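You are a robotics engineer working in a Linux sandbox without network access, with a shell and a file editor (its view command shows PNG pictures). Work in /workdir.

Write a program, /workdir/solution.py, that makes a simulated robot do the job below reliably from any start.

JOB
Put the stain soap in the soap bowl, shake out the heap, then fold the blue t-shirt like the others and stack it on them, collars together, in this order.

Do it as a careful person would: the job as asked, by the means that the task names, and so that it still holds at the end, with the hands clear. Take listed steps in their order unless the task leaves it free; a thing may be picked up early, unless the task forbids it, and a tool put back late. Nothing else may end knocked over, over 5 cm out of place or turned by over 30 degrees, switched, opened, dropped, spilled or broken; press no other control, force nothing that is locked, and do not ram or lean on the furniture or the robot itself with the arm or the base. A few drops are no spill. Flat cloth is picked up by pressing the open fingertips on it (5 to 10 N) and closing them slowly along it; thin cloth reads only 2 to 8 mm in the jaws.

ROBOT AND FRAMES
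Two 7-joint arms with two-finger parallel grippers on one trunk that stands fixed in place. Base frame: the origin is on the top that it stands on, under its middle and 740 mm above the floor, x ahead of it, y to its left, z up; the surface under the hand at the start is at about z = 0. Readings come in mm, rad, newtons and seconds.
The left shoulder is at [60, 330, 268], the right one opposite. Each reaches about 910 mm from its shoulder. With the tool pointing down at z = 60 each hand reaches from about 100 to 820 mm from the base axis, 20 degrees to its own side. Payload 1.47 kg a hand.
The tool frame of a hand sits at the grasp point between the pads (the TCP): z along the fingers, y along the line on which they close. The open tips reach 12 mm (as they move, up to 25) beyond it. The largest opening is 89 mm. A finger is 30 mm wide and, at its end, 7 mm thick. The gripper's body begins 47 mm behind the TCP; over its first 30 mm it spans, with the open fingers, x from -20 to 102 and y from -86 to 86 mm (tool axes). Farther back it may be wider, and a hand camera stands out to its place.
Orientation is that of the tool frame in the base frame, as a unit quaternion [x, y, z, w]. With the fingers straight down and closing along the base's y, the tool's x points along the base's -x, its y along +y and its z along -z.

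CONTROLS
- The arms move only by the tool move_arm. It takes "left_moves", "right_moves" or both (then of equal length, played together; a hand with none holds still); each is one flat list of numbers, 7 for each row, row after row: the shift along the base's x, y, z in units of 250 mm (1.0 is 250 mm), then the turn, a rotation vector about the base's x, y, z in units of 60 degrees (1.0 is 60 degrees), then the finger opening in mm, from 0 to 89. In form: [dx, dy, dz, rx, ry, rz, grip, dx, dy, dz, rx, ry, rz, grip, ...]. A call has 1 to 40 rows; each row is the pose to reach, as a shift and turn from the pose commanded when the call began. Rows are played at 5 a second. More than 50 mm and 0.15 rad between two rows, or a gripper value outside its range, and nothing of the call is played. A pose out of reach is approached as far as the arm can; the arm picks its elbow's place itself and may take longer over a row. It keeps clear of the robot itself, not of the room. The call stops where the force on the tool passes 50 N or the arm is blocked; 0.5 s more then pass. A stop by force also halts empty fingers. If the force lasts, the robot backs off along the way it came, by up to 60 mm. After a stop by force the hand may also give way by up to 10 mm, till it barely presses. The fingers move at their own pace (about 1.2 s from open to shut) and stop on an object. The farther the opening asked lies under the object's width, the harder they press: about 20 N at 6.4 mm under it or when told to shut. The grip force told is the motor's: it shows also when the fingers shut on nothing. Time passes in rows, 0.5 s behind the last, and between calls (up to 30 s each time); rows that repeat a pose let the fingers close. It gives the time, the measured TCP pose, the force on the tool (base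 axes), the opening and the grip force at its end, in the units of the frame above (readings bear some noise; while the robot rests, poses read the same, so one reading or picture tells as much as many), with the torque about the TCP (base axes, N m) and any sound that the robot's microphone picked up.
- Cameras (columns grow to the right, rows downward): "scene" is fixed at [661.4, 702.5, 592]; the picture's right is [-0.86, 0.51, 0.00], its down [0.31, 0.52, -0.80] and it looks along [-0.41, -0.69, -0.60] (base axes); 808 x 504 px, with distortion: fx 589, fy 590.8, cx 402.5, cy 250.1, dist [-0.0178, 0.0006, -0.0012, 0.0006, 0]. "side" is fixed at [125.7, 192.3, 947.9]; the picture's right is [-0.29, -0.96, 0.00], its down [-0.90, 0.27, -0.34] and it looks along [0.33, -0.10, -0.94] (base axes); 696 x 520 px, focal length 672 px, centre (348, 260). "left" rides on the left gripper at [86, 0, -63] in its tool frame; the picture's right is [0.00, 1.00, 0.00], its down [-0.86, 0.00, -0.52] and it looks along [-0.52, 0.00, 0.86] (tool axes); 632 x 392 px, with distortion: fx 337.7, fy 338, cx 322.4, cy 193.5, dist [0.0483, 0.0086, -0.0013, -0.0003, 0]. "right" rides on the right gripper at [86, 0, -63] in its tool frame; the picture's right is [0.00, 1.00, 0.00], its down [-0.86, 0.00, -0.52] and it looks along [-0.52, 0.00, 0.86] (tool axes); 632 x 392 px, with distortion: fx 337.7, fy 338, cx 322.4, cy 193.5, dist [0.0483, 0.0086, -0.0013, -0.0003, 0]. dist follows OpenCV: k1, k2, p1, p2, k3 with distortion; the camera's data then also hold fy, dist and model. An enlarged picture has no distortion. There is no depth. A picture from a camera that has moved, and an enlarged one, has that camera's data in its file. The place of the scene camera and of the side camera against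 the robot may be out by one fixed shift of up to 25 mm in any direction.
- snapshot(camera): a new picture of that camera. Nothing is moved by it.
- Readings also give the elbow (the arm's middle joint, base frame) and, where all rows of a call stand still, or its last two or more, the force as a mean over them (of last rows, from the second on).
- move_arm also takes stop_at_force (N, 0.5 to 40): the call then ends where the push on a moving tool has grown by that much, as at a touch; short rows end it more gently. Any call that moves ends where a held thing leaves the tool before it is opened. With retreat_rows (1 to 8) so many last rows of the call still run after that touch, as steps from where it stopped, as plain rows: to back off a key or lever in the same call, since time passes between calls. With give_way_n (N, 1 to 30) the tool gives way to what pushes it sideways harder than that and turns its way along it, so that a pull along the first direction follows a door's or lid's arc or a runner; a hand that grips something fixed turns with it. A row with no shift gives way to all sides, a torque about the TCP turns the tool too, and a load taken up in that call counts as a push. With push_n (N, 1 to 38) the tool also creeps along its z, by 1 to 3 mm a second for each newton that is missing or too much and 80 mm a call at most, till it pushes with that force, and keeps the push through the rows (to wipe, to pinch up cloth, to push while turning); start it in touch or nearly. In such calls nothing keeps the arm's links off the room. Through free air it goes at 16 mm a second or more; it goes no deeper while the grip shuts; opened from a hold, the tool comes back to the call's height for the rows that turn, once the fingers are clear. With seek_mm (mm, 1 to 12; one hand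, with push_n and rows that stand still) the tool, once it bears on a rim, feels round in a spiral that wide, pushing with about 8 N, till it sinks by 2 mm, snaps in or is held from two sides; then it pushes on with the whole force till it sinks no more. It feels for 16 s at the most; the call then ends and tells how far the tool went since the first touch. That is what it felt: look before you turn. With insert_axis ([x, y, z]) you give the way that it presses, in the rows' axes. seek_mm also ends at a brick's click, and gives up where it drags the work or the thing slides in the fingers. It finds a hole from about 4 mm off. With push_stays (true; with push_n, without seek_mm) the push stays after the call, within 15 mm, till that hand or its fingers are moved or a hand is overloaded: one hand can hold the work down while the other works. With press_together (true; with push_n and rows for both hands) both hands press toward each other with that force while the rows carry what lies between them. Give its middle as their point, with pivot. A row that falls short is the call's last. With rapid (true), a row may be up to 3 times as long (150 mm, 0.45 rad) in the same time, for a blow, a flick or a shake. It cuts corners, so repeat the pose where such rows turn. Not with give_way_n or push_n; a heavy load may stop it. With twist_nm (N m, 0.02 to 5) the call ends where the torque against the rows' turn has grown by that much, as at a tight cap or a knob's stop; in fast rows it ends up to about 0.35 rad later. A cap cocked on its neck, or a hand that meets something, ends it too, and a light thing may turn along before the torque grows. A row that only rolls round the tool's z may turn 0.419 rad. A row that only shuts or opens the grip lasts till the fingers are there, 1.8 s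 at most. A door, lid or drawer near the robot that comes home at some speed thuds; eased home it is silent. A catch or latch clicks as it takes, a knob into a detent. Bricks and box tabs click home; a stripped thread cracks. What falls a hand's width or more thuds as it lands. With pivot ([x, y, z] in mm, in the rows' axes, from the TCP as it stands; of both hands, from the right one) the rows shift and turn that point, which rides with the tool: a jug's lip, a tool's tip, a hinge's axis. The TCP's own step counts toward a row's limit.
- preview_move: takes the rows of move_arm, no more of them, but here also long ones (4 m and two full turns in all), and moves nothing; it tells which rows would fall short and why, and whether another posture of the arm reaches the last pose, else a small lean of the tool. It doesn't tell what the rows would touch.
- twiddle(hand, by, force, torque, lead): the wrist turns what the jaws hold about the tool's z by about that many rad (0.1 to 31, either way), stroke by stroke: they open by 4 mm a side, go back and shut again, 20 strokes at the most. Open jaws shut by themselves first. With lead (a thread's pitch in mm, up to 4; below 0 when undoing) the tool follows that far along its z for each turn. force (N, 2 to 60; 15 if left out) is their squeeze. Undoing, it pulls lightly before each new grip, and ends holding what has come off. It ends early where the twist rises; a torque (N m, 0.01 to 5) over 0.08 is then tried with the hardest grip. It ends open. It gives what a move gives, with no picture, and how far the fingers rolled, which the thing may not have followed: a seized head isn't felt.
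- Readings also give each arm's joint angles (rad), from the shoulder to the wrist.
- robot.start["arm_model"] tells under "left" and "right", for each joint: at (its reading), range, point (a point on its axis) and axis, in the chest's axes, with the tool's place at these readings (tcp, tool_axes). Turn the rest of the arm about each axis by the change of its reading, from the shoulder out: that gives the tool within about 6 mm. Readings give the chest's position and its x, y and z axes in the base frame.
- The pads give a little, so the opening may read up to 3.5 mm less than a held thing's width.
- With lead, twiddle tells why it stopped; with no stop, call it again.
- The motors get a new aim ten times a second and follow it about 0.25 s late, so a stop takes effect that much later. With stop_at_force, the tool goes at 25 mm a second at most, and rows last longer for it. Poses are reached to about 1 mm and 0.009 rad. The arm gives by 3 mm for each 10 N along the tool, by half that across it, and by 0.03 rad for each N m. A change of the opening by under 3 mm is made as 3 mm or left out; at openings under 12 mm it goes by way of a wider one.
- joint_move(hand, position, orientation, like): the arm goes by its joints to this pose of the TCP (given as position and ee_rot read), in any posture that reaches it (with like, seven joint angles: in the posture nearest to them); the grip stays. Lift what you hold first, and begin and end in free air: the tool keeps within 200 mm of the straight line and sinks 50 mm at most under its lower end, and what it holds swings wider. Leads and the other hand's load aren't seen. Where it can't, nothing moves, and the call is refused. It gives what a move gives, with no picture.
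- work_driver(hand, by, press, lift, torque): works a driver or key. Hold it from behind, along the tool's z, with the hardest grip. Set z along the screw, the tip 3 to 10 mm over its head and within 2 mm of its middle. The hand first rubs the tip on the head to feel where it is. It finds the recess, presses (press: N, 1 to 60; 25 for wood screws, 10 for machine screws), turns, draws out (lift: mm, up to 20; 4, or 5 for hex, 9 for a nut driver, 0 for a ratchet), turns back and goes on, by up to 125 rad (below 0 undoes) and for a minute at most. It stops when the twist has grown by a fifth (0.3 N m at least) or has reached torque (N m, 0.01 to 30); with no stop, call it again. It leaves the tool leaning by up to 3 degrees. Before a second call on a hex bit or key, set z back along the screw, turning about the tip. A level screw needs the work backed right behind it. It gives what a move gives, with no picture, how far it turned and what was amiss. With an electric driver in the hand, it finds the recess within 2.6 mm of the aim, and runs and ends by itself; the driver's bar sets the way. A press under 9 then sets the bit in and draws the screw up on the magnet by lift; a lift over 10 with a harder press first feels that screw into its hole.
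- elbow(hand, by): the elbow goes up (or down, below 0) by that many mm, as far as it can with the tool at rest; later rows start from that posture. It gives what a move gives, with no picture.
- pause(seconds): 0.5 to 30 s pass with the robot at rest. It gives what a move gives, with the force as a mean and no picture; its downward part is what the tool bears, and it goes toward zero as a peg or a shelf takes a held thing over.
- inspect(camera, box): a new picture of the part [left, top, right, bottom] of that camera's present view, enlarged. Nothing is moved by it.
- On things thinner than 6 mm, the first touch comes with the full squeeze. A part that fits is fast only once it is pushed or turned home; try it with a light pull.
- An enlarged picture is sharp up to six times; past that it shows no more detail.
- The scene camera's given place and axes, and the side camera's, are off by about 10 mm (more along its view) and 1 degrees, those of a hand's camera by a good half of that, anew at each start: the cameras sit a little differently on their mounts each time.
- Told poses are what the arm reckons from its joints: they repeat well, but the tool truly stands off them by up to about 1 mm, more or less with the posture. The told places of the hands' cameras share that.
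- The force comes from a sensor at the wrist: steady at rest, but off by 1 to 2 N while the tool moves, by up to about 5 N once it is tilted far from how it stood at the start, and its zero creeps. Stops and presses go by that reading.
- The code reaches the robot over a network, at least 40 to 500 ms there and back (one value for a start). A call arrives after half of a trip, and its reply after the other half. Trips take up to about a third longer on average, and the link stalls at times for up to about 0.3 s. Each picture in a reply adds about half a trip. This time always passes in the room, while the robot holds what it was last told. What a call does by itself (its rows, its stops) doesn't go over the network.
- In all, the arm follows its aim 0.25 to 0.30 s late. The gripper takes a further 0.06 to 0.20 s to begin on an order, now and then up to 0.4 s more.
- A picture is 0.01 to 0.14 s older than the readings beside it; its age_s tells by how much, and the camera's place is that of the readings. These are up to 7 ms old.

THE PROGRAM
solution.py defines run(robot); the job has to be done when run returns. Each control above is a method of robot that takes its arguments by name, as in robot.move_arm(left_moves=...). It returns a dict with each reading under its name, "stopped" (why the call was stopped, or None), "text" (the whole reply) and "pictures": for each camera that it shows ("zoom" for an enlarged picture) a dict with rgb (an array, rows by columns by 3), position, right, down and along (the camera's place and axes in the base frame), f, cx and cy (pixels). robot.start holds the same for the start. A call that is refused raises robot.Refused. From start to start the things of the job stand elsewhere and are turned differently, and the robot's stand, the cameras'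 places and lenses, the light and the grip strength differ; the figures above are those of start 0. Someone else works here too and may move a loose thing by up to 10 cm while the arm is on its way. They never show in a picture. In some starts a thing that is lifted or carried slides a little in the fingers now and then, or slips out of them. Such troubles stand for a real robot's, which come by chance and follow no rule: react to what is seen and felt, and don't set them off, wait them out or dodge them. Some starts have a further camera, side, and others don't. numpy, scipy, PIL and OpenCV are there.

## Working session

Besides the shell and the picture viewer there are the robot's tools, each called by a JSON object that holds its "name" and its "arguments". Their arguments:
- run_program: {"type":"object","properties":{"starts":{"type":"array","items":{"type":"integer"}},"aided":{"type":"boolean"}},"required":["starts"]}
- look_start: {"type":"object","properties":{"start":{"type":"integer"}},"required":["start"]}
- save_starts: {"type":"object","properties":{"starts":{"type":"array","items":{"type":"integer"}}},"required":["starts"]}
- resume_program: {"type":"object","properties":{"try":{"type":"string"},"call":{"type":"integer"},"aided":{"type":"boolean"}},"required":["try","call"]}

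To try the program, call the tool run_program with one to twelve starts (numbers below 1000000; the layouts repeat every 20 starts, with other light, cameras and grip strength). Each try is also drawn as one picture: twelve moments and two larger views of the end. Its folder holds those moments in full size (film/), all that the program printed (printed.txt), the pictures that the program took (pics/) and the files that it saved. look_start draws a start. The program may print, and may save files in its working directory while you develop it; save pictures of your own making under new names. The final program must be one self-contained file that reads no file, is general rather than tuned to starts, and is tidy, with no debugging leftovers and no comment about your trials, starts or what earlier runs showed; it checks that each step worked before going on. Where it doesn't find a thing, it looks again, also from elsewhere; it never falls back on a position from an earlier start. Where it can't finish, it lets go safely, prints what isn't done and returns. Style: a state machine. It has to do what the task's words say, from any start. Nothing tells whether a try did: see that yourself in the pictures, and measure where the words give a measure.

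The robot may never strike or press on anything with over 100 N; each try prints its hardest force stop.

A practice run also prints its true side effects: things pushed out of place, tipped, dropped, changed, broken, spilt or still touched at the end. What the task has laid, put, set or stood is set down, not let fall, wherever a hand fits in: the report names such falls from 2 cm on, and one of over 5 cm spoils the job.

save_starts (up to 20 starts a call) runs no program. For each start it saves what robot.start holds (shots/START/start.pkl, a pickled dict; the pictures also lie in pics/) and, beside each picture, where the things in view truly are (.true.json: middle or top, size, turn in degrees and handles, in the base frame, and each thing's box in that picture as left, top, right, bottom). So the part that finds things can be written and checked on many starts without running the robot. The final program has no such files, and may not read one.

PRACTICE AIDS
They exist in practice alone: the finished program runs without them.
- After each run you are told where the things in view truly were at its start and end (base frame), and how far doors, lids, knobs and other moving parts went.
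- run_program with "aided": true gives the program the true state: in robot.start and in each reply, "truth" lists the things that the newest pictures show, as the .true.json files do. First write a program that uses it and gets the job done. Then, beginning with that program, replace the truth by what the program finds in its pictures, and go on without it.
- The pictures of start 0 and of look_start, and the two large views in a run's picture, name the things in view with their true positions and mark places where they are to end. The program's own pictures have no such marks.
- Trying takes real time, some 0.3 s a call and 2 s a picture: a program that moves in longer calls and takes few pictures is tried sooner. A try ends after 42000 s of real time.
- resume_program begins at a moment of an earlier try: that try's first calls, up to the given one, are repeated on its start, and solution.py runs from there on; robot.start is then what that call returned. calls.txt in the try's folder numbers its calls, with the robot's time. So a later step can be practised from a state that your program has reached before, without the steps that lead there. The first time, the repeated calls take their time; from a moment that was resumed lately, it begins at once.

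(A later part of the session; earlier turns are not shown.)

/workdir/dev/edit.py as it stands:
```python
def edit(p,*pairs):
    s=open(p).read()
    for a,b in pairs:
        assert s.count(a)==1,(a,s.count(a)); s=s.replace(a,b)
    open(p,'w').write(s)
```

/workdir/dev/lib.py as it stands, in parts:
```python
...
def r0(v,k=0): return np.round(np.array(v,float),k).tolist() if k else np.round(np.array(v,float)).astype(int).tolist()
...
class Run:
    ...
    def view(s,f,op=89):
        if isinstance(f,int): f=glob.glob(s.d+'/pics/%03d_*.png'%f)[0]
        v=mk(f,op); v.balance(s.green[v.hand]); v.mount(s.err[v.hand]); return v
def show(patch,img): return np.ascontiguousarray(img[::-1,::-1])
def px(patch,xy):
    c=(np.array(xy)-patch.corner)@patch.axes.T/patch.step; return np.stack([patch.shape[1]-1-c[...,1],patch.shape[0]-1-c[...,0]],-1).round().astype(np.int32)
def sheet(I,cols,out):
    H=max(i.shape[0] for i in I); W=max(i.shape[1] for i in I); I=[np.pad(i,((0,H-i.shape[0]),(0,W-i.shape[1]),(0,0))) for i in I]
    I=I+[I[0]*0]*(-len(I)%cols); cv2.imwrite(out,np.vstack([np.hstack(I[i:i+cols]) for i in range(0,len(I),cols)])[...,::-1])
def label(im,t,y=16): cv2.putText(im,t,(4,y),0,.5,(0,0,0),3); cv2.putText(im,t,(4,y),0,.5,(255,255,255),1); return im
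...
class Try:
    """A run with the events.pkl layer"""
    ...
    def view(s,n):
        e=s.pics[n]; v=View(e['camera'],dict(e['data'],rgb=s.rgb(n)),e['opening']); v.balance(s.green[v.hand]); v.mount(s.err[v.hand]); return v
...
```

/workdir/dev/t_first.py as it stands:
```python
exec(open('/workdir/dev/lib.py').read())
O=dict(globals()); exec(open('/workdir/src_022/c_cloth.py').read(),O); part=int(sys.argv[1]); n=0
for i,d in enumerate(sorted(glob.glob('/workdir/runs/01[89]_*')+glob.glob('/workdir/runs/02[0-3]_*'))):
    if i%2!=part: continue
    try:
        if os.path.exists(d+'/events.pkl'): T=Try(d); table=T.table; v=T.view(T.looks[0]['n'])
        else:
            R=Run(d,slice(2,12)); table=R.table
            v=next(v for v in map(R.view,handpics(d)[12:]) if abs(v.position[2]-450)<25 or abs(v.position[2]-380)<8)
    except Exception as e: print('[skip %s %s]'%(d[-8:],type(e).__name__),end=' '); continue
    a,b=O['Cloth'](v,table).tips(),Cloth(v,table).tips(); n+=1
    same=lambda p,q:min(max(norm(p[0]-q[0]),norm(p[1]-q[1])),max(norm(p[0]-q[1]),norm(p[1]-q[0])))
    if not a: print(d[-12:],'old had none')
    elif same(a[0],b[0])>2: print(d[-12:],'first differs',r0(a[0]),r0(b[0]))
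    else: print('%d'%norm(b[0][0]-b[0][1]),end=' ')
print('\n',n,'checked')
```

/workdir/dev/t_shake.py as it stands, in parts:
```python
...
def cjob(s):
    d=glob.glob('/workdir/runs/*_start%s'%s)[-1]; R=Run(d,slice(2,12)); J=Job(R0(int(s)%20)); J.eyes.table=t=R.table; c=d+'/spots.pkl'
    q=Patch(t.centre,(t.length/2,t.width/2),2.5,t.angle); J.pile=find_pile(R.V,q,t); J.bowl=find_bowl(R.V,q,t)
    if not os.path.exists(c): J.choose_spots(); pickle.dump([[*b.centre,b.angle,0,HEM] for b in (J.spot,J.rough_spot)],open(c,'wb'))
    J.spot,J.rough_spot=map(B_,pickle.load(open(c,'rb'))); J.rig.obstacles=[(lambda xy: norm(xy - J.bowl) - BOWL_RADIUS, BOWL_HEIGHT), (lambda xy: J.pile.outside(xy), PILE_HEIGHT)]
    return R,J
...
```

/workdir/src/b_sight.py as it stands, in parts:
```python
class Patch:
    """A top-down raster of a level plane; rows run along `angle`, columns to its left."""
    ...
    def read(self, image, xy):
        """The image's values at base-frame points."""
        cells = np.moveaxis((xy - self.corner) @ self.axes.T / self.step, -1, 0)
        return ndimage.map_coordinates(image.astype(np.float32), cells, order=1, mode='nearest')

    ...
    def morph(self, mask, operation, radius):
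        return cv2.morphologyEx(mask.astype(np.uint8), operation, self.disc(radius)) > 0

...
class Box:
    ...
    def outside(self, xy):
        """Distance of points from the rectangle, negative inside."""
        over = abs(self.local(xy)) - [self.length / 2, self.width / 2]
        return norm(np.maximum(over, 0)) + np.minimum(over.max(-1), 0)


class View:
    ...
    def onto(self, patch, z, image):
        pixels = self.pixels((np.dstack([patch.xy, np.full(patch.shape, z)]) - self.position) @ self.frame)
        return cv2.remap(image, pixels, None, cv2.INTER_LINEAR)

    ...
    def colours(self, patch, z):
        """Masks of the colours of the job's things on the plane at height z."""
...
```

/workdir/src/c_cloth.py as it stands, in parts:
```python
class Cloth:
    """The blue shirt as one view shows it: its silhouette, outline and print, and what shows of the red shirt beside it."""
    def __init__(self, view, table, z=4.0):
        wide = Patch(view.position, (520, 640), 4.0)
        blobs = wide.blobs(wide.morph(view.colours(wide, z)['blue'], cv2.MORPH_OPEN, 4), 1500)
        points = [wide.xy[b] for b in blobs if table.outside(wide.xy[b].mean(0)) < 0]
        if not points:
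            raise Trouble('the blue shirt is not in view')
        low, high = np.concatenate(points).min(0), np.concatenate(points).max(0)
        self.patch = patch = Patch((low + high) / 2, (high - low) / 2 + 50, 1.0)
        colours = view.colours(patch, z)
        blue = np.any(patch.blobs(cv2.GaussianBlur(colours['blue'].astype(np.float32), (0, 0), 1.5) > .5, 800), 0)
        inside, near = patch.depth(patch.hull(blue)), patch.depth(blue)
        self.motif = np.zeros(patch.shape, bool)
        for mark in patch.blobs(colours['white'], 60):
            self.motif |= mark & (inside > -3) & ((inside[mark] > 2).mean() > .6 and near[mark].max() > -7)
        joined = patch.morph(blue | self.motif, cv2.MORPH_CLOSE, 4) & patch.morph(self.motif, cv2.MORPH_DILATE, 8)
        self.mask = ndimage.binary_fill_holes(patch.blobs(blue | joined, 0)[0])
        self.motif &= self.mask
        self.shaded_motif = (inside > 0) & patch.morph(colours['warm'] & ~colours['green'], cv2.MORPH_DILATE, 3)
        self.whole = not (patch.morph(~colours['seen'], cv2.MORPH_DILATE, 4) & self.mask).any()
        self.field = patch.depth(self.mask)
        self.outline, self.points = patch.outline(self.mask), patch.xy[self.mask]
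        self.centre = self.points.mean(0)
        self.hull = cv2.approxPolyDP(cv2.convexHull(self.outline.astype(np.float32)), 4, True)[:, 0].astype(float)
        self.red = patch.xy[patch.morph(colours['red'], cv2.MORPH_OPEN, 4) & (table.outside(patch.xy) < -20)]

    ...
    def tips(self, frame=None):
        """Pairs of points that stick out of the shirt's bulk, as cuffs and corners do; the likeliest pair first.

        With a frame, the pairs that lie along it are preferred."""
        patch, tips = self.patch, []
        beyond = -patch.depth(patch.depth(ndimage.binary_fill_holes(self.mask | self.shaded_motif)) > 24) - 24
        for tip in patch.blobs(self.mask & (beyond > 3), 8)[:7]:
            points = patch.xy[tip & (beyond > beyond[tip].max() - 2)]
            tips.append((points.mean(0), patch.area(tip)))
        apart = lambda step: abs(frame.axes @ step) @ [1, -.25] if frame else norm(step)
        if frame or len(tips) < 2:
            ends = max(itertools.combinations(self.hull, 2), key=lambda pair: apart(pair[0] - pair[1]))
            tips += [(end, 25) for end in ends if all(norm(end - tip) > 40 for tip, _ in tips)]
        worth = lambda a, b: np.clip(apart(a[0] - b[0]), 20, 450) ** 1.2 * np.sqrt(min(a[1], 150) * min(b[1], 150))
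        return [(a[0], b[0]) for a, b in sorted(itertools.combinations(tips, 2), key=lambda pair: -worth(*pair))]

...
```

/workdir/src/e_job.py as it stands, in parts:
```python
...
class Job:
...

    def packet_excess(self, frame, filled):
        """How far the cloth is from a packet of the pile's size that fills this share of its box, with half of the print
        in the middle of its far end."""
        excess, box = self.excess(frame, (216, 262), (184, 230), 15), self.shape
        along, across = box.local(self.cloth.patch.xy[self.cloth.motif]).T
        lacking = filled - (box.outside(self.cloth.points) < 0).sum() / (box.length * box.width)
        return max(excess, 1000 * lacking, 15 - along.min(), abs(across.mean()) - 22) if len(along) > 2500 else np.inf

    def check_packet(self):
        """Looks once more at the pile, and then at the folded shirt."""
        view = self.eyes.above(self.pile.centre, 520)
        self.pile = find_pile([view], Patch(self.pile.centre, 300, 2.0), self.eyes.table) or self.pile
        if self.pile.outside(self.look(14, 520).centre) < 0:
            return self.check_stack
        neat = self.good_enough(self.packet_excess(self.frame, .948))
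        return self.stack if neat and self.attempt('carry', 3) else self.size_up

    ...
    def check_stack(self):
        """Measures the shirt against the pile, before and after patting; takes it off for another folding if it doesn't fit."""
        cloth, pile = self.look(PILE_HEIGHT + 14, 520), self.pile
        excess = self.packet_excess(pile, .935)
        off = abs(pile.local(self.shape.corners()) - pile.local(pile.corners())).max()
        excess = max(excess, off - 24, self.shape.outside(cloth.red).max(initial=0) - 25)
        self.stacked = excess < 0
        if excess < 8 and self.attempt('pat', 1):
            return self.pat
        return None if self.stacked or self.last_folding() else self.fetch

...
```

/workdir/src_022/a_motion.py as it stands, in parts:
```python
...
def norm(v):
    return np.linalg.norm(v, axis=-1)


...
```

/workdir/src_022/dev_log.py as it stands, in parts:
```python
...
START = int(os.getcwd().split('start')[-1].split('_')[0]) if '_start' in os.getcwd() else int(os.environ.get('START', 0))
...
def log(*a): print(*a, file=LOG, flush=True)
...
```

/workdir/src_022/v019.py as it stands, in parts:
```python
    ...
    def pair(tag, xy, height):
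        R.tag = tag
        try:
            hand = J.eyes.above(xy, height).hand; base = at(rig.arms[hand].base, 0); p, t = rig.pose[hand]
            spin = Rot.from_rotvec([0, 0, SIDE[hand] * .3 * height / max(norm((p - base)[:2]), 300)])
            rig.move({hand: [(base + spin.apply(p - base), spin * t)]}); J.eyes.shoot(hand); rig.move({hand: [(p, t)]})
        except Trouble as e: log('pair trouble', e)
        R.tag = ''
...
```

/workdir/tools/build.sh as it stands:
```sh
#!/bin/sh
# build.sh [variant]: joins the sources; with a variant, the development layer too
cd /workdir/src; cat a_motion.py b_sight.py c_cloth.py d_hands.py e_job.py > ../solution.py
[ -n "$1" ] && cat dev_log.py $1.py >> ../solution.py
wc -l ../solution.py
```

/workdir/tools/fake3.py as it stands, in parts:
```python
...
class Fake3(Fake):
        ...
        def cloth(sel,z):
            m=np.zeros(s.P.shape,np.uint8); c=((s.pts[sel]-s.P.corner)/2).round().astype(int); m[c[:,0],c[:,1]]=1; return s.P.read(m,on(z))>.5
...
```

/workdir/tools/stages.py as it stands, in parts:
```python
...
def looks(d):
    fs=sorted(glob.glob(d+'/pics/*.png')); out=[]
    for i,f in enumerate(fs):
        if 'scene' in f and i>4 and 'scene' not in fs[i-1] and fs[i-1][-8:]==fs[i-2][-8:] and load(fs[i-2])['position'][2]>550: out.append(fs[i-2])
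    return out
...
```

View /workdir/view/a.png

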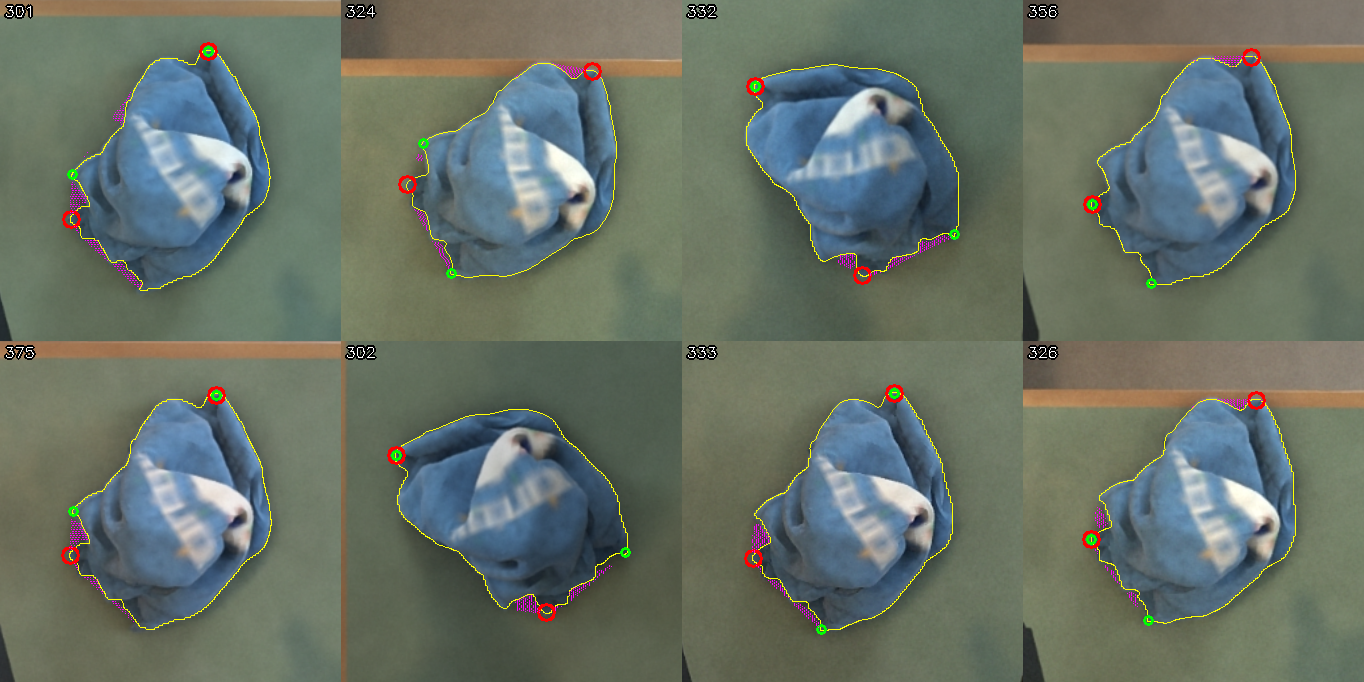

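```bash
cd /workdir && cat dev/t_all.sh; cat dev/t_shake.py; sed -n 120,145p src/b_sight.py; ls keep keep/*|head -40
```

```text
O=a python dev/t_shake.py 492:178p,199,220,240,282,322,362,403,422,442 481:210,229,250,271,312 & O=b python dev/t_shake.py 482:176p,197,216,235,247,265,286,370p,390,430 462:197,216,236; wait; python -c "
import cv2,numpy as np; cv2.imwrite('view/a.png',np.vstack([cv2.imread('view/%s.png'%k) for k in 'ab']))"
exec(open('/workdir/dev/lib.py').read())
def cjob(s):
    d=glob.glob('/workdir/runs/*_start%s'%s)[-1]; R=Run(d,slice(2,12)); J=Job(R0(int(s)%20)); J.eyes.table=t=R.table; c=d+'/spots.pkl'
    q=Patch(t.centre,(t.length/2,t.width/2),2.5,t.angle); J.pile=find_pile(R.V,q,t); J.bowl=find_bowl(R.V,q,t)
    if not os.path.exists(c): J.choose_spots(); pickle.dump([[*b.centre,b.angle,0,HEM] for b in (J.spot,J.rough_spot)],open(c,'wb'))
    J.spot,J.rough_spot=map(B_,pickle.load(open(c,'rb'))); J.rig.obstacles=[(lambda xy: norm(xy - J.bowl) - BOWL_RADIUS, BOWL_HEIGHT), (lambda xy: J.pile.outside(xy), PILE_HEIGHT)]
    return R,J
if __name__=='__main__':
  I=[]
  for a in sys.argv[1:]:
    s,ns=a.split(':'); R,J=cjob(s); print(s,'spot',r0([*J.spot.centre,J.spot.angle]),'rough',r0([*J.rough_spot.centre,J.rough_spot.angle]))
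    for n in ns.split(','):
        J.frame=J.spot if n[-1]=='p' else J.rough_spot; n=int(n.rstrip('p')); v=R.view(n); c=J.cloth=Cloth(v,R.table,4); J.count['shake']=0; got=[]
        J.lay=lambda plan,place: got.append((plan,place)); seen=[]; tips=c.tips; c.tips=lambda *a: seen.append(tips(*a)) or seen[-1]; t=time.time(); r=J.shake_out()
        q=Patch(c.centre,(320,340),2.2); im=show(q,v.onto(q,4,v.rgb))
        for k,p in list(enumerate(seen[0][:3]))[::-1]: cv2.polylines(im,[px(q,p)],False,[(255,255,0),(255,160,0),(160,100,100)][k],1)
        for plan,place in got:
            for h,col in zip(HANDS,((0,255,0),(255,0,0))): cv2.circle(im,tuple(map(int,px(q,plan.options[h].path[1][0][:2]))),6,col,2)
        I.append(label(im,'%s:%d %s %.0f'%(s,n,'%.0f%s'%(got[0][0].cost,' spot' if got[0][1] is J.spot else '') if got else r.__name__,len(c.points)/1000)))
  sheet(I,6,'/workdir/view/%s.png'%os.environ.get('O','a'))
        patch = Patch((380, 0), (260, 380), 8)
        tones = self.onto(patch, 0, self.tones)[self.onto(patch, 0, self.clear) > 0]
        return tones[(tones[:, 1] < .12) & (tones[:, 1] > -.24) & (tones[:, 2] < -.04) & (tones[:, 2] > -.42)]

    def balance(self, green):
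        """Takes the camera's cast and this picture's exposure out of the tones."""
        tones = self.table_tones()
        level = tones[norm(tones[:, 1:] - green[1:]) < .06, 0]
        self.tones = self.tones - np.float32([np.median(level) if len(level) > 40 else green[0], *green[1:]])

    def colours(self, patch, z):
        """Masks of the colours of the job's things on the plane at height z."""
        seen = self.onto(patch, z, self.clear) > 0
        light, red, blue = np.moveaxis(self.onto(patch, z, self.tones), -1, 0)
        masks = dict(green=(np.hypot(red + .02, blue - .02) < .11) & (abs(light) < .6),
                     blue=(blue - .6 * red > .25) & (red < .04) & (blue > .12),
                     red=(red > .45) & (blue > -.14),
                     yellow=(light > .15) & (blue - .5 * red < -.17) & (red < .33),
                     white=(light > .27) & (blue > .02) & (red > -.08) & (red < .3),
                     warm=(light > -.5) & (red > .05), seen=seen)
        return {name: mask & seen for name, mask in masks.items()}


def mount_errors(views):
    """How each hand camera sits on its mount, from features that several pictures share."""
    sift, features, matches = cv2.SIFT_create(1500, contrastThreshold=.004), [], []
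keep:
022_start462
022_start472
023_start481
023_start482
023_start492

keep/022_start462:
calls.txt
film
film.png
mount.pkl
pics
printed.txt
solution.py

keep/022_start472:
calls.txt
film
film.png
mount.pkl
pics
printed.txt
solution.py

keep/023_start481:
calls.txt
film
film.png
mount.pkl
pics
printed.txt
solution.py

keep/023_start482:
calls.txt
film
film.png
mount.pkl
pics
```

```bash
cd /workdir && cat > dev/t_f3.py <<'E'
exec(open('/workdir/dev/t_shake.py').read().split("if __name__")[0])
I=[]
for a in sys.argv[1:]:
    s,ns=a.split(':'); R,J=cjob(s)
    for n in ns.split(','):
        v=R.view(int(n)); c=Cloth(v,R.table,4)
        q=Patch(c.centre,(260,260),1.7); im=show(q,v.onto(q,4,v.rgb))
        for x,y in px(q,c.patch.xy[c.shaded_motif&~c.mask][::2]):
            if 0<=x<im.shape[1] and 0<=y<im.shape[0]: im[y,x]=(255,0,255)
        cv2.polylines(im,[px(q,c.outline)],True,(255,255,0),1)
        I.append(label(im,'%s:%d'%(s,int(n))))
sheet(I,6,'/workdir/view/a.png')
E
python dev/t_f3.py 492:178,199,220,240,282,322,362,403,422,442 481:210,229,250,271,312 482:176,197,216,235,247,265,286,370,390
```

```text
(no output)
```

View /workdir/view/a.png

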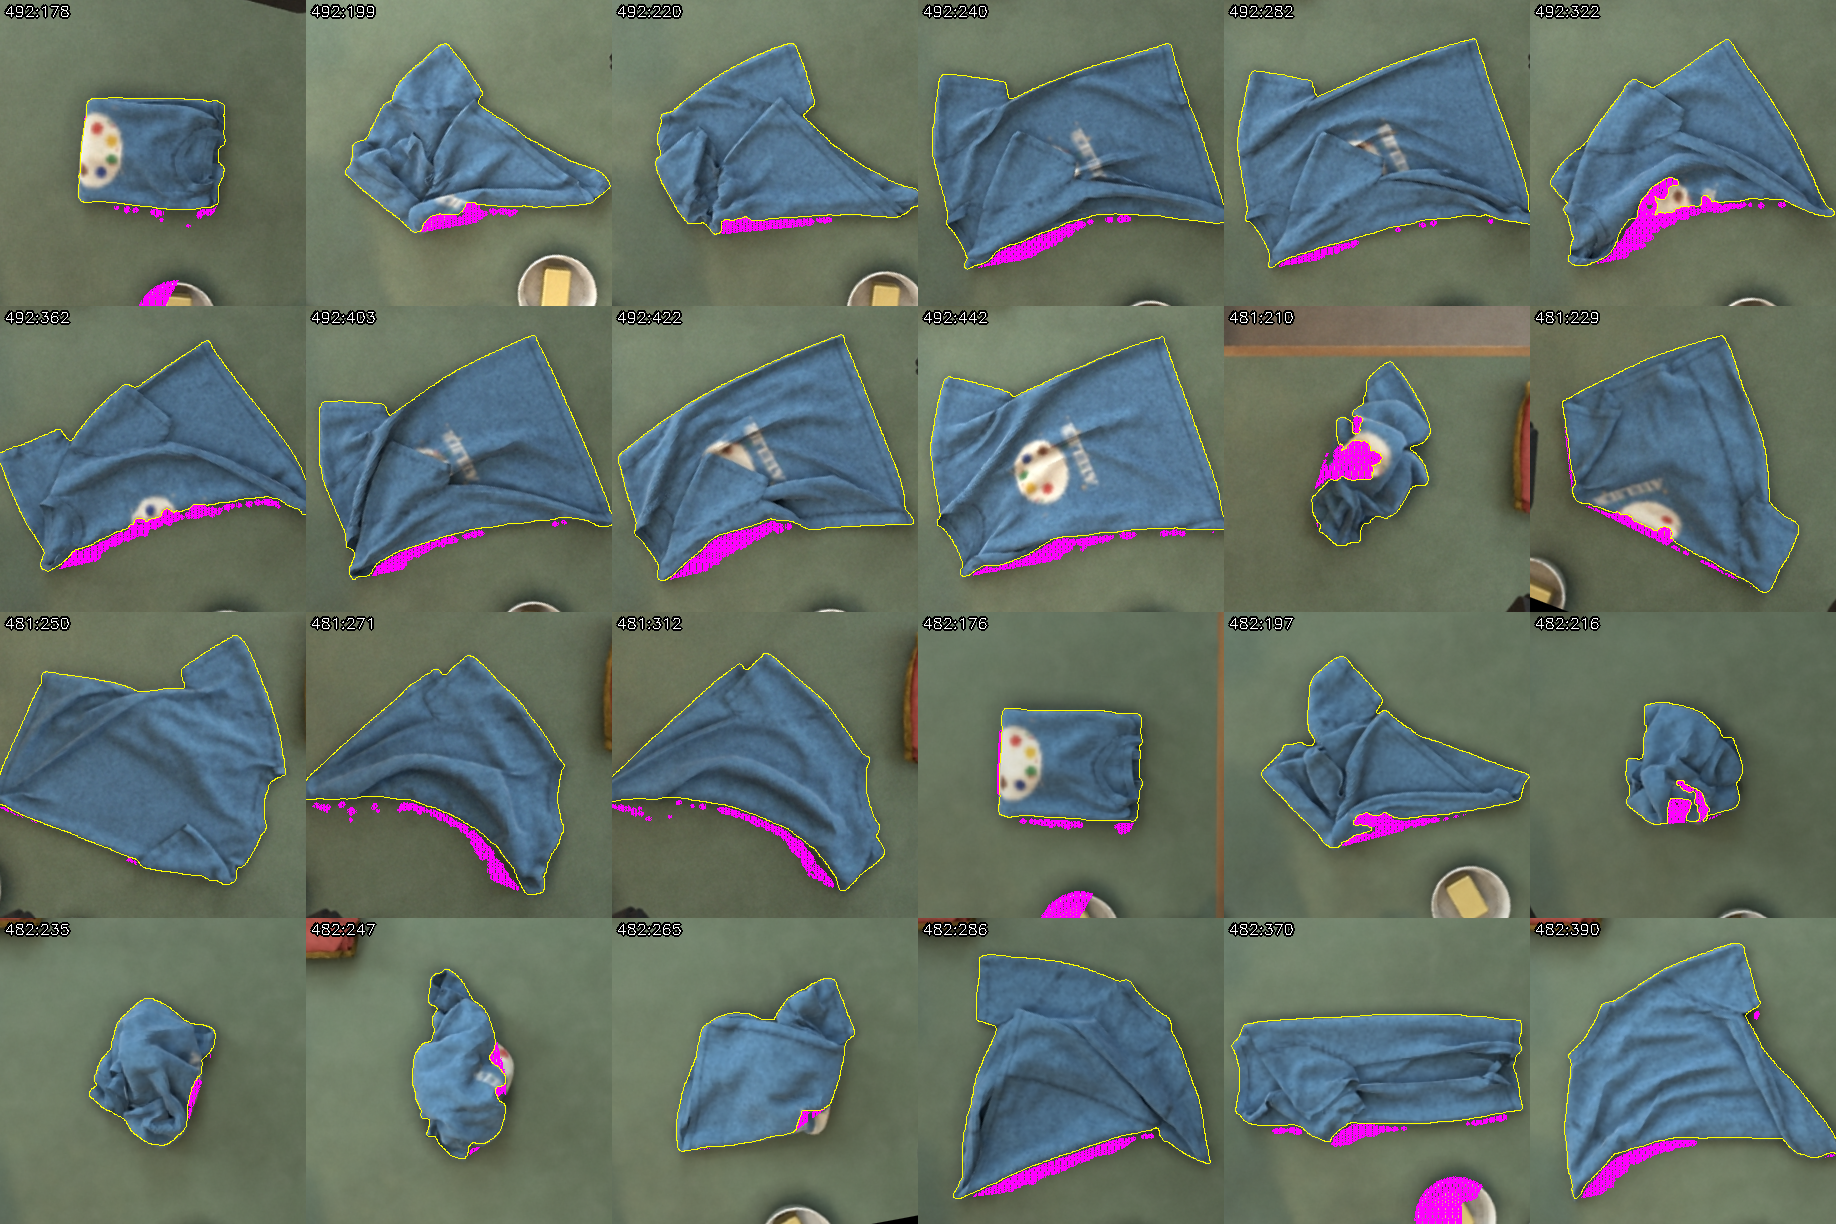

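```bash
cd /workdir && cat > dev/t_f4.py <<'E'
exec(open('/workdir/dev/t_shake.py').read().split("if __name__")[0])
def stats(name,v,c,table,deep):
    col=v.colours(c.patch,4); t=v.onto(c.patch,4,v.tones); m=col['warm']&~col['green']&c.shaded_motif&(c.field<-4)&(table.outside(c.patch.xy)<-30)
    if m.sum()>5: print(name,m.sum(),'light',r0(np.percentile(t[m][:,0],[5,50,95]),2),'red',r0(np.percentile(t[m][:,1],[5,50,95]),2),'blue',r0(np.percentile(t[m][:,2],[5,50,95]),2))
for s,ns in (('481',(210,)),('482',(216,197,265,286,390)),('492',(322,240,422))):
    R,J=cjob(s)
    for n in ns: v=R.view(n); stats('%s:%d'%(s,n),v,Cloth(v,R.table,4),R.table,0)
for s in ('301','324','332','356','375','302','333','326','402','452'):
    T=Try(s); v=T.view(T.looks[0]['n']); stats(s,v,Cloth(v,T.table),T.table,0)
E
python dev/t_f4.py
```

```text
481:210 3609 light [-0.38, 0.21, 0.38] red [0.07, 0.22, 0.59] blue [-0.24, -0.02, 0.16]
482:216 1014 light [-0.44, -0.04, 0.24] red [0.07, 0.18, 0.36] blue [-0.06, 0.04, 0.2]
482:197 2024 light [-0.45, -0.3, 0.17] red [0.05, 0.07, 0.16] blue [-0.08, -0.06, 0.15]
482:265 181 light [-0.29, 0.01, 0.2] red [0.06, 0.1, 0.15] blue [0.07, 0.16, 0.19]
482:286 3791 light [-0.4, -0.29, -0.17] red [0.06, 0.07, 0.09] blue [-0.08, -0.06, -0.05]
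482:390 3245 light [-0.44, -0.3, -0.18] red [0.06, 0.08, 0.1] blue [-0.08, -0.06, -0.05]
492:322 4756 light [-0.44, -0.28, 0.2] red [0.06, 0.08, 0.21] blue [-0.09, -0.06, 0.12]
492:240 2871 light [-0.4, -0.29, -0.18] red [0.06, 0.08, 0.1] blue [-0.09, -0.07, -0.05]
492:422 3778 light [-0.45, -0.31, -0.17] red [0.06, 0.08, 0.1] blue [-0.09, -0.06, -0.04]
301 312 light [-0.47, -0.38, -0.2] red [0.08, 0.09, 0.12] blue [-0.08, -0.06, -0.02]
324 92 light [-0.37, -0.31, -0.25] red [0.06, 0.07, 0.09] blue [-0.08, -0.06, -0.04]
332 164 light [-0.48, -0.39, -0.32] red [0.08, 0.1, 0.12] blue [-0.08, -0.05, -0.01]
375 158 light [-0.49, -0.41, -0.34] red [0.07, 0.08, 0.1] blue [-0.08, -0.07, -0.04]
302 171 light [-0.47, -0.38, -0.28] red [0.07, 0.09, 0.11] blue [-0.08, -0.05, -0.03]
333 246 light [-0.47, -0.39, -0.27] red [0.07, 0.09, 0.13] blue [-0.08, -0.05, -0.03]
326 67 light [-0.44, -0.33, -0.2] red [0.05, 0.07, 0.09] blue [-0.07, -0.05, -0.02]
402 250 light [-0.48, -0.4, -0.32] red [0.08, 0.1, 0.12] blue [-0.08, -0.05, -0.03]
452 144 light [-0.46, -0.38, -0.33] red [0.07, 0.08, 0.09] blue [-0.06, -0.05, -0.03]
```

```bash
cd /workdir && python - <<'E'
exec(open('dev/edit.py').read())
edit('src/b_sight.py',("warm=(light > -.5) & (red > .05), seen=seen)","warm=(light + 3 * blue > -.15) & (red > .05), seen=seen)"))
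edit('src/c_cloth.py',
("""        self.shaded_motif = (inside > 0) & patch.morph(colours['warm'] & ~colours['green'], cv2.MORPH_DILATE, 3)
""","""        on_table = table.outside(patch.xy) < -25
        self.shaded_motif = (inside > 0) & on_table & patch.morph(colours['warm'] & ~colours['green'], cv2.MORPH_DILATE, 3)
"""),
("cv2.MORPH_OPEN, 4) & (table.outside(patch.xy) < -20)]","cv2.MORPH_OPEN, 4) & on_table]"))
E
(timeout 550 python dev/t_first.py 0 > /tmp/f0.txt 2>&1 &) ; timeout 550 python dev/t_first.py 1; sleep 5; cat /tmp/f0.txt; python dev/t_f3.py 492:178,199,220,240,282,322,362,403,422,442 481:210,229,250,271,312 482:176,197,216,235,247,265,286,370,390
```

```text
217 217 218 218 217 217 218 216 217 217 217 217 216 217 216 218 216 217 218 217 216 217 217 217 217 217 215 218 217 218 218 217 218 217 218 217 
 36 checked
217 217 217 218 217 216 218 220 215 217 217 217 217 218 217 217 217 217 246 218 218 218 216 217 216 217 216 217 216 216 242 216 216 246 216 218 
 36 checked
```

View /workdir/view/a.png

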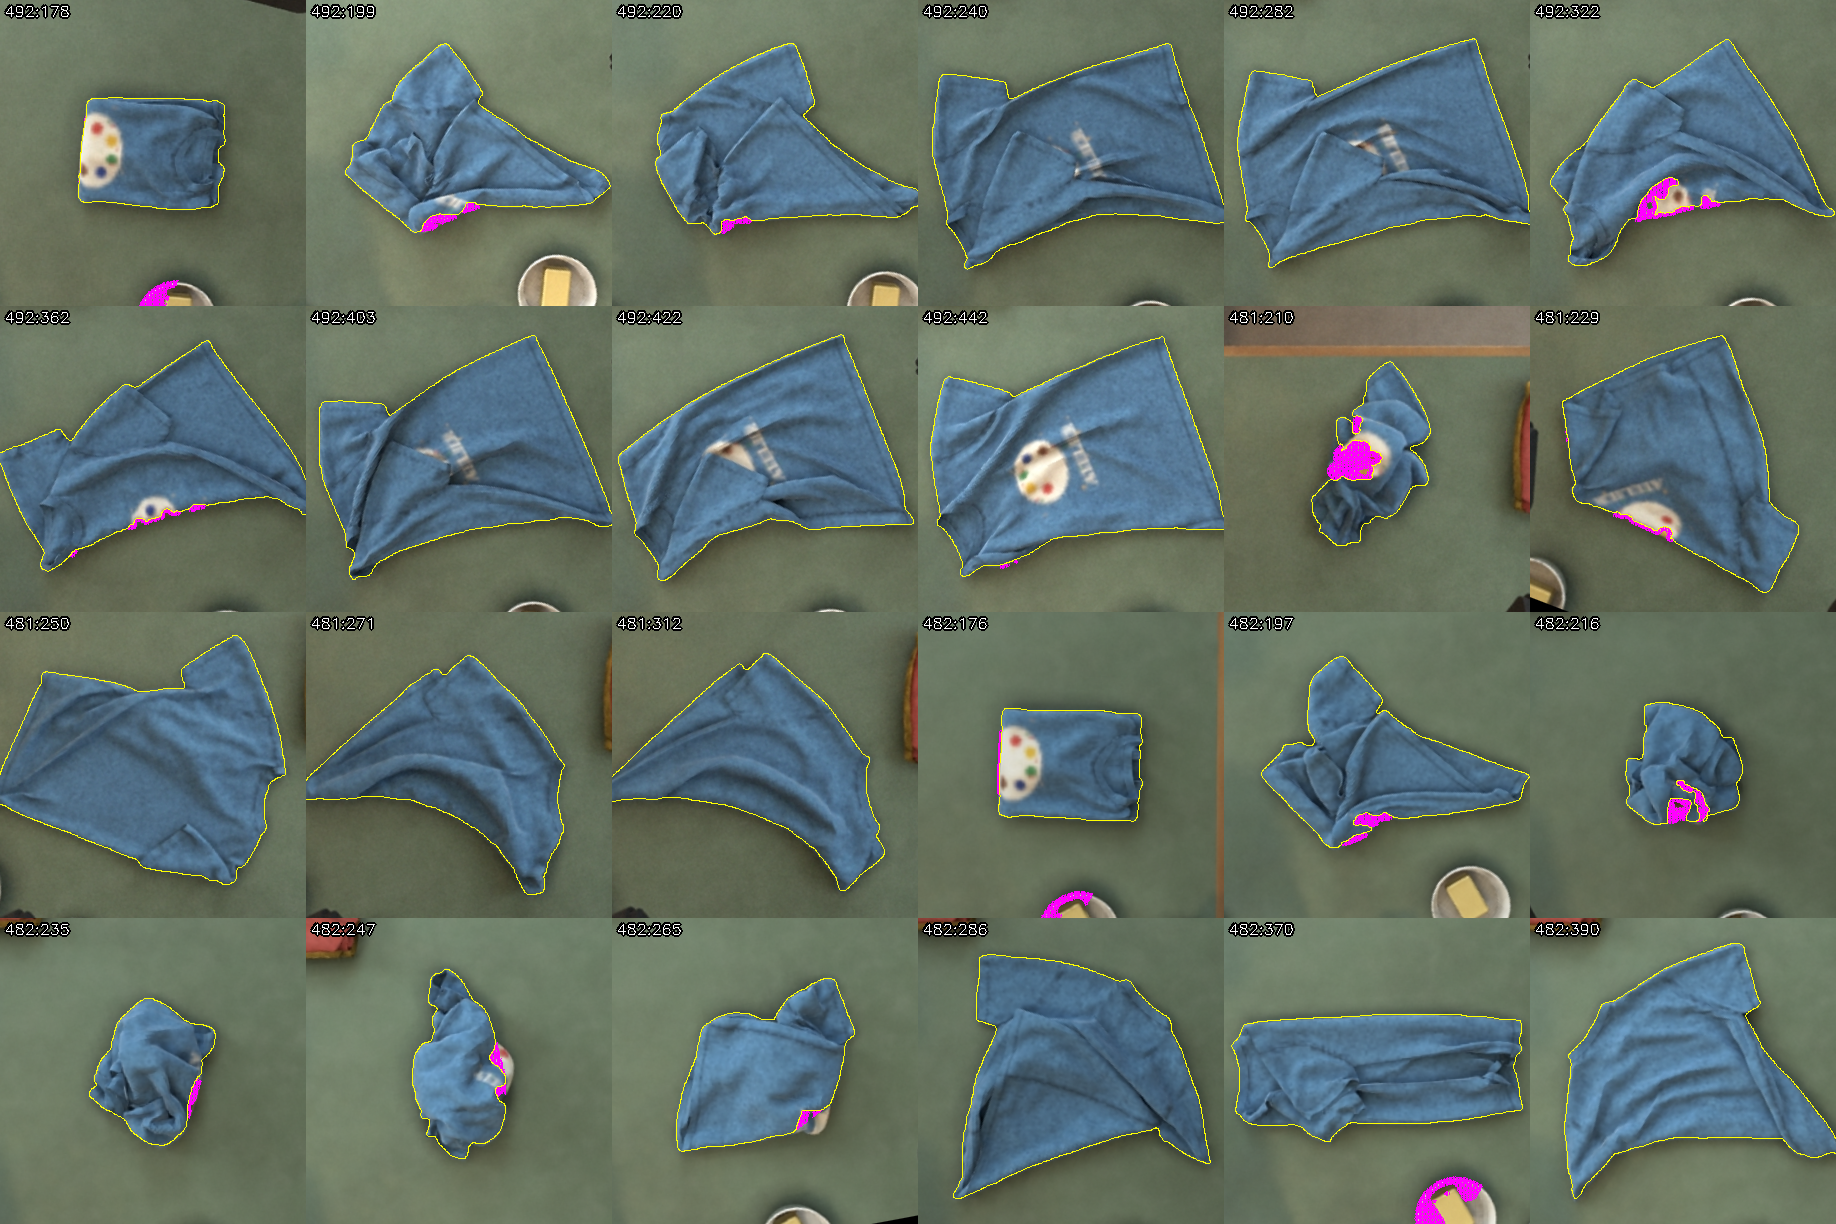

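```bash
cd /workdir && python - <<'E'
exec(open('dev/edit.py').read())
edit('src/e_job.py',
("def packet_excess(self, frame, filled):","def packet_excess(self, frame, filled, narrowest):"),
("(216, 262), (184, 230), 15)","(216, 262), (narrowest, 230), 15)"),
("self.packet_excess(self.frame, .948)","self.packet_excess(self.frame, .948, 176)"),
("self.packet_excess(pile, .935)","self.packet_excess(pile, .935, 184)"))
E
cat > src/v024.py <<'E'
def vary(J, R):
    global CAP
    CAP = 12500
    where = 'check_packet' if START in (482, 492, 503, 508, 516, 514) else 'check_stack'
    measure, forced = J.packet_excess, []
    def excess(*a):
        r = measure(*a)
        log('PACKET excess %.0f fill %.3f' % (r, (J.shape.outside(J.cloth.points) < 0).sum() / J.shape.length / J.shape.width))
        if R.state == where and not forced and J.count['folding'] == 1 and (where == 'check_packet' or J.count['pat']):
            forced.append(1); log('FORCED REJECTION'); return 50
        return r
    J.packet_excess = excess
E
sh dev/t_all.sh; tools/build.sh; cat dev/t_sol.py; timeout 400 python dev/t_sol.py 12 | tail -30
```

```text
482 spot [400, -220, 90] rough [280, -70, 10]
462 spot [400, -220, 90] rough [280, -70, 10]
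492 spot [420, -210, 90] rough [280, -70, 10]
481 spot [190, 20, 30] rough [270, 260, -20]
1539 ../solution.py
import os,sys; os.chdir('/workdir'); n=int(sys.argv[1]); os.environ['START']=str(n)
exec(open('/workdir/dev/lib.py').read()); exec(open('/workdir/tools/fake3.py').read())
G={'__name__':'solution'}; exec(compile(open('solution.py').read(),'solution.py','exec'),G); R=Fake3(n); G['run'](R)
B=Box.around(R.pts); print('FAKE END',n,r0(R.pile.local(B.centre)),r0([B.length,B.width]))
   fake: up
   fake: flat
   fake: flat
   fake: flat
   fake: packet
Trouble in stack: too little cloth in the jaws
   fake: packet
FAKE END 12 [-12, -2] [250, 199]
```

View /workdir/view/a.png

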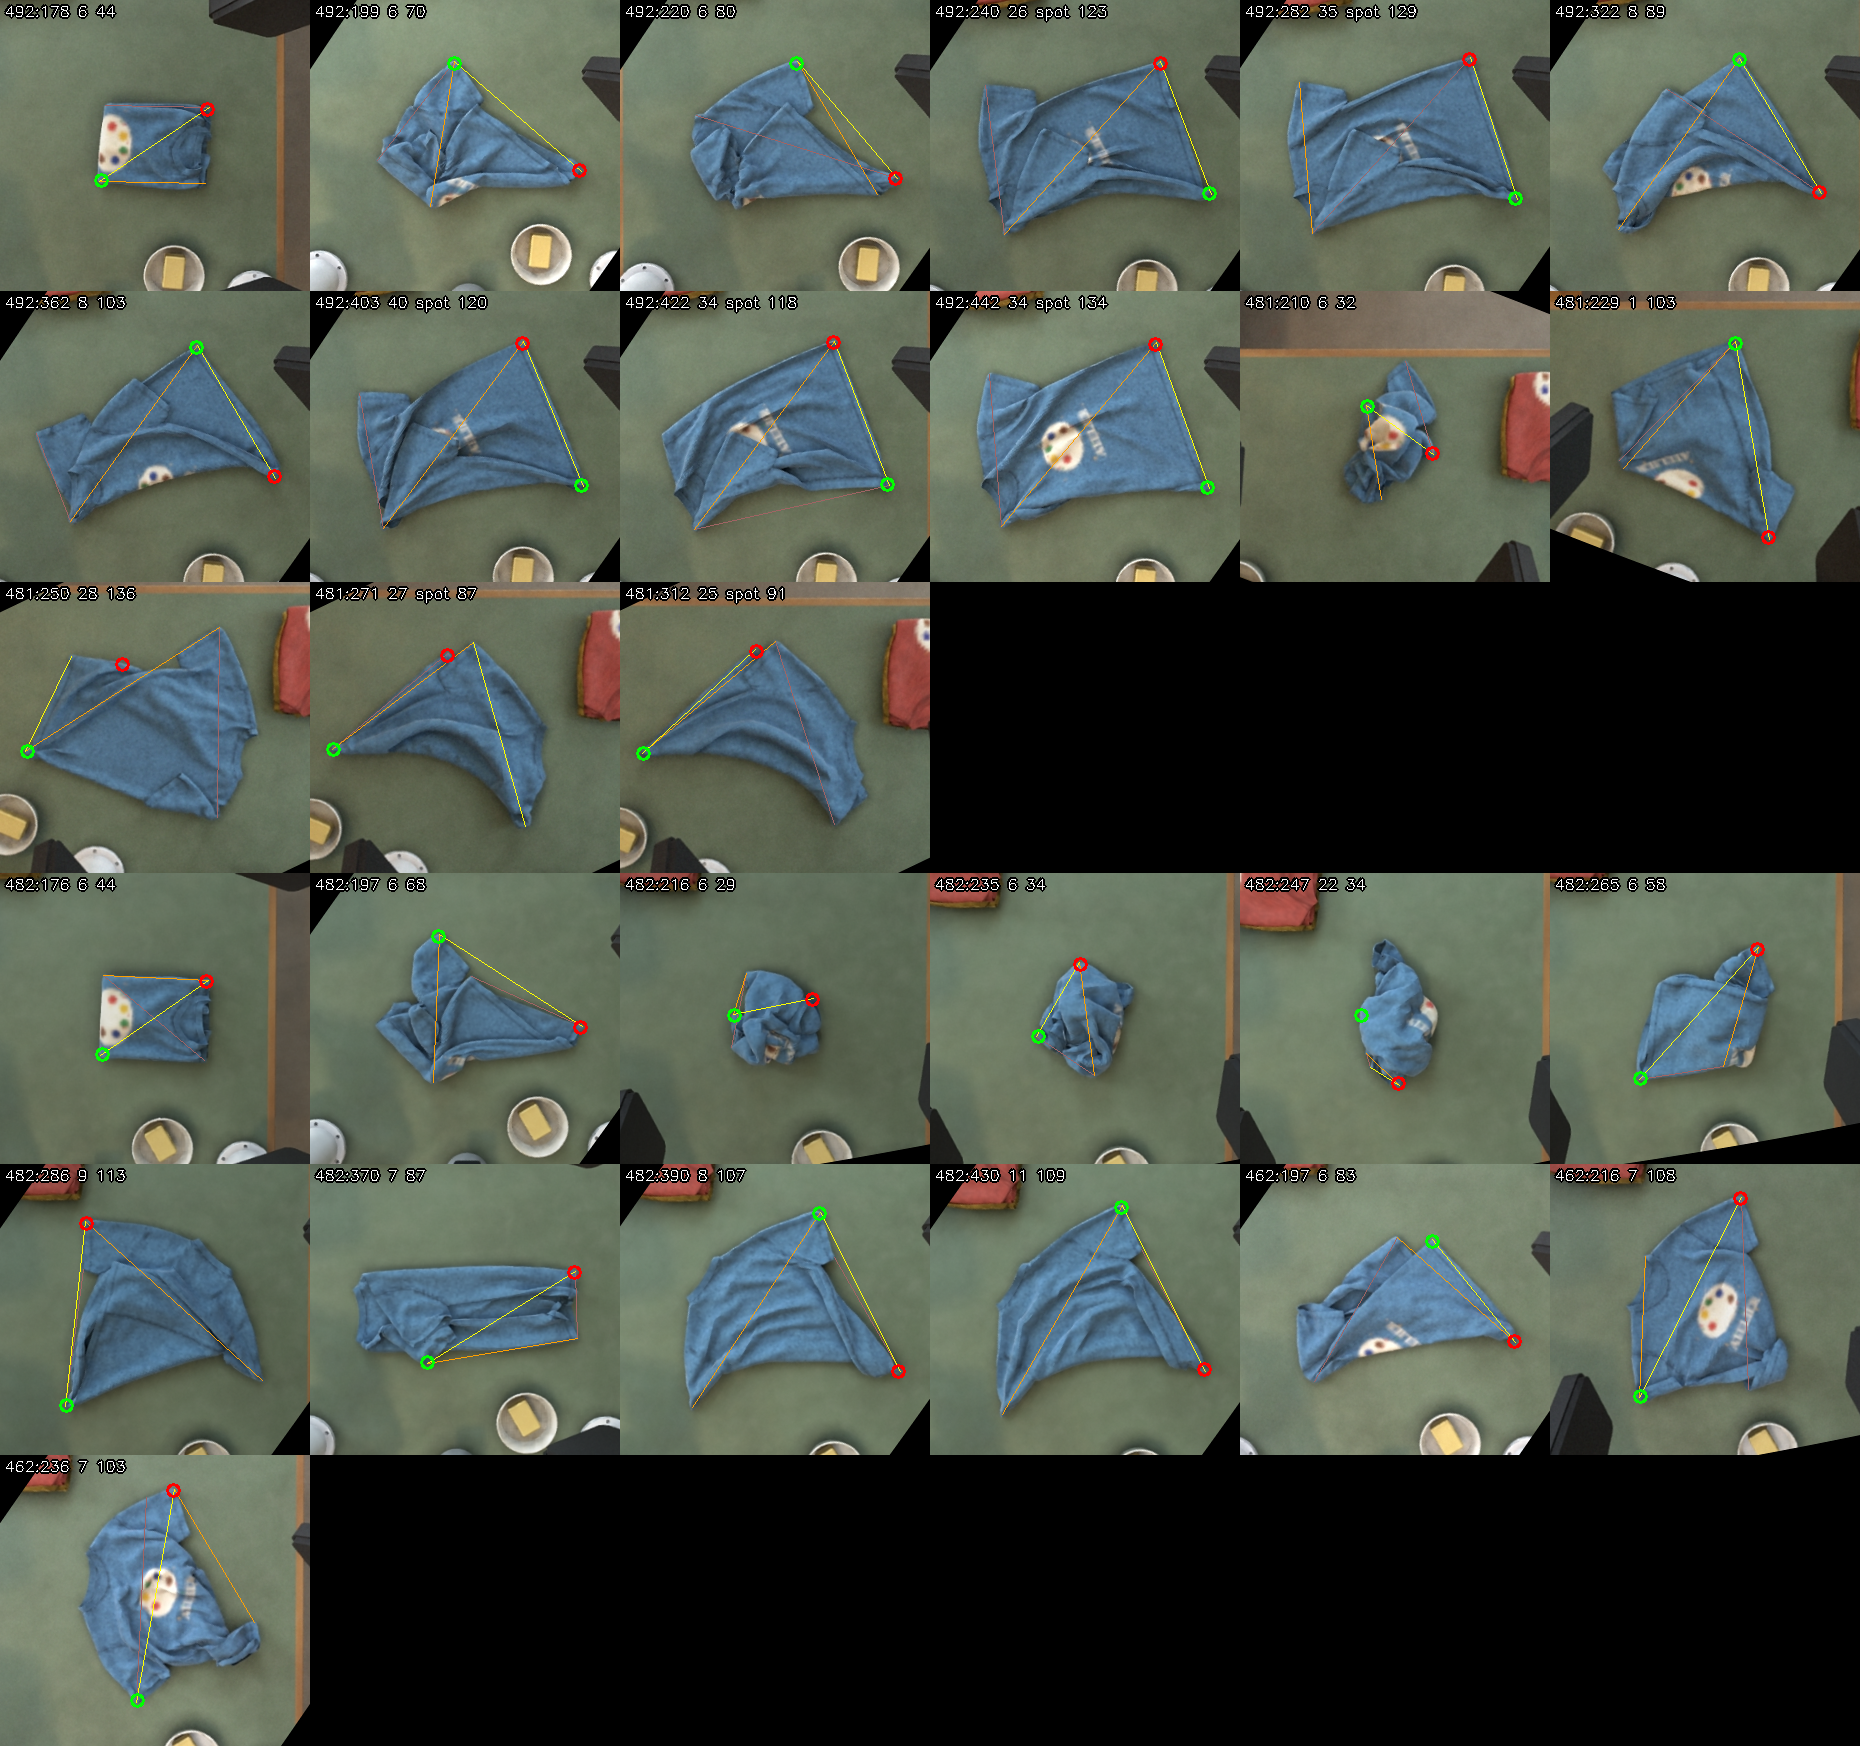

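```bash
cd /workdir && cp src/c_cloth.py /tmp/c_cond.py && python - <<'E'
exec(open('dev/edit.py').read())
edit('src/c_cloth.py',
("""        if frame or len(tips) < 2:
            ends = max(itertools.combinations(self.hull, 2), key=lambda pair: apart(pair[0] - pair[1]))
            tips += [(end, 25) for end in ends if all(norm(end - tip) > 40 for tip, _ in tips)]
""","""        ends = max(itertools.combinations(self.hull, 2), key=lambda pair: apart(pair[0] - pair[1]))
        tips += [(end, 25) for end in ends if all(norm(end - tip) > 40 for tip, _ in tips)]
"""))
E
(timeout 550 python dev/t_first.py 0 > /tmp/f0.txt 2>&1 &) ; timeout 550 python dev/t_first.py 1; sleep 5; cat /tmp/f0.txt
```

```text
217 217 218 218 217 217 218 216 217 217 217 217 216 217 216 218 216 217 218 217 216 217 217 217 217 217 215 218 217 218 218 217 218 217 218 217 
 36 checked
217 217 217 218 217 216 218 220 215 217 217 217 217 218 217 217 217 217 246 218 218 218 216 217 216 217 216 217 216 216 242 216 216 246 216 218 
 36 checked
```

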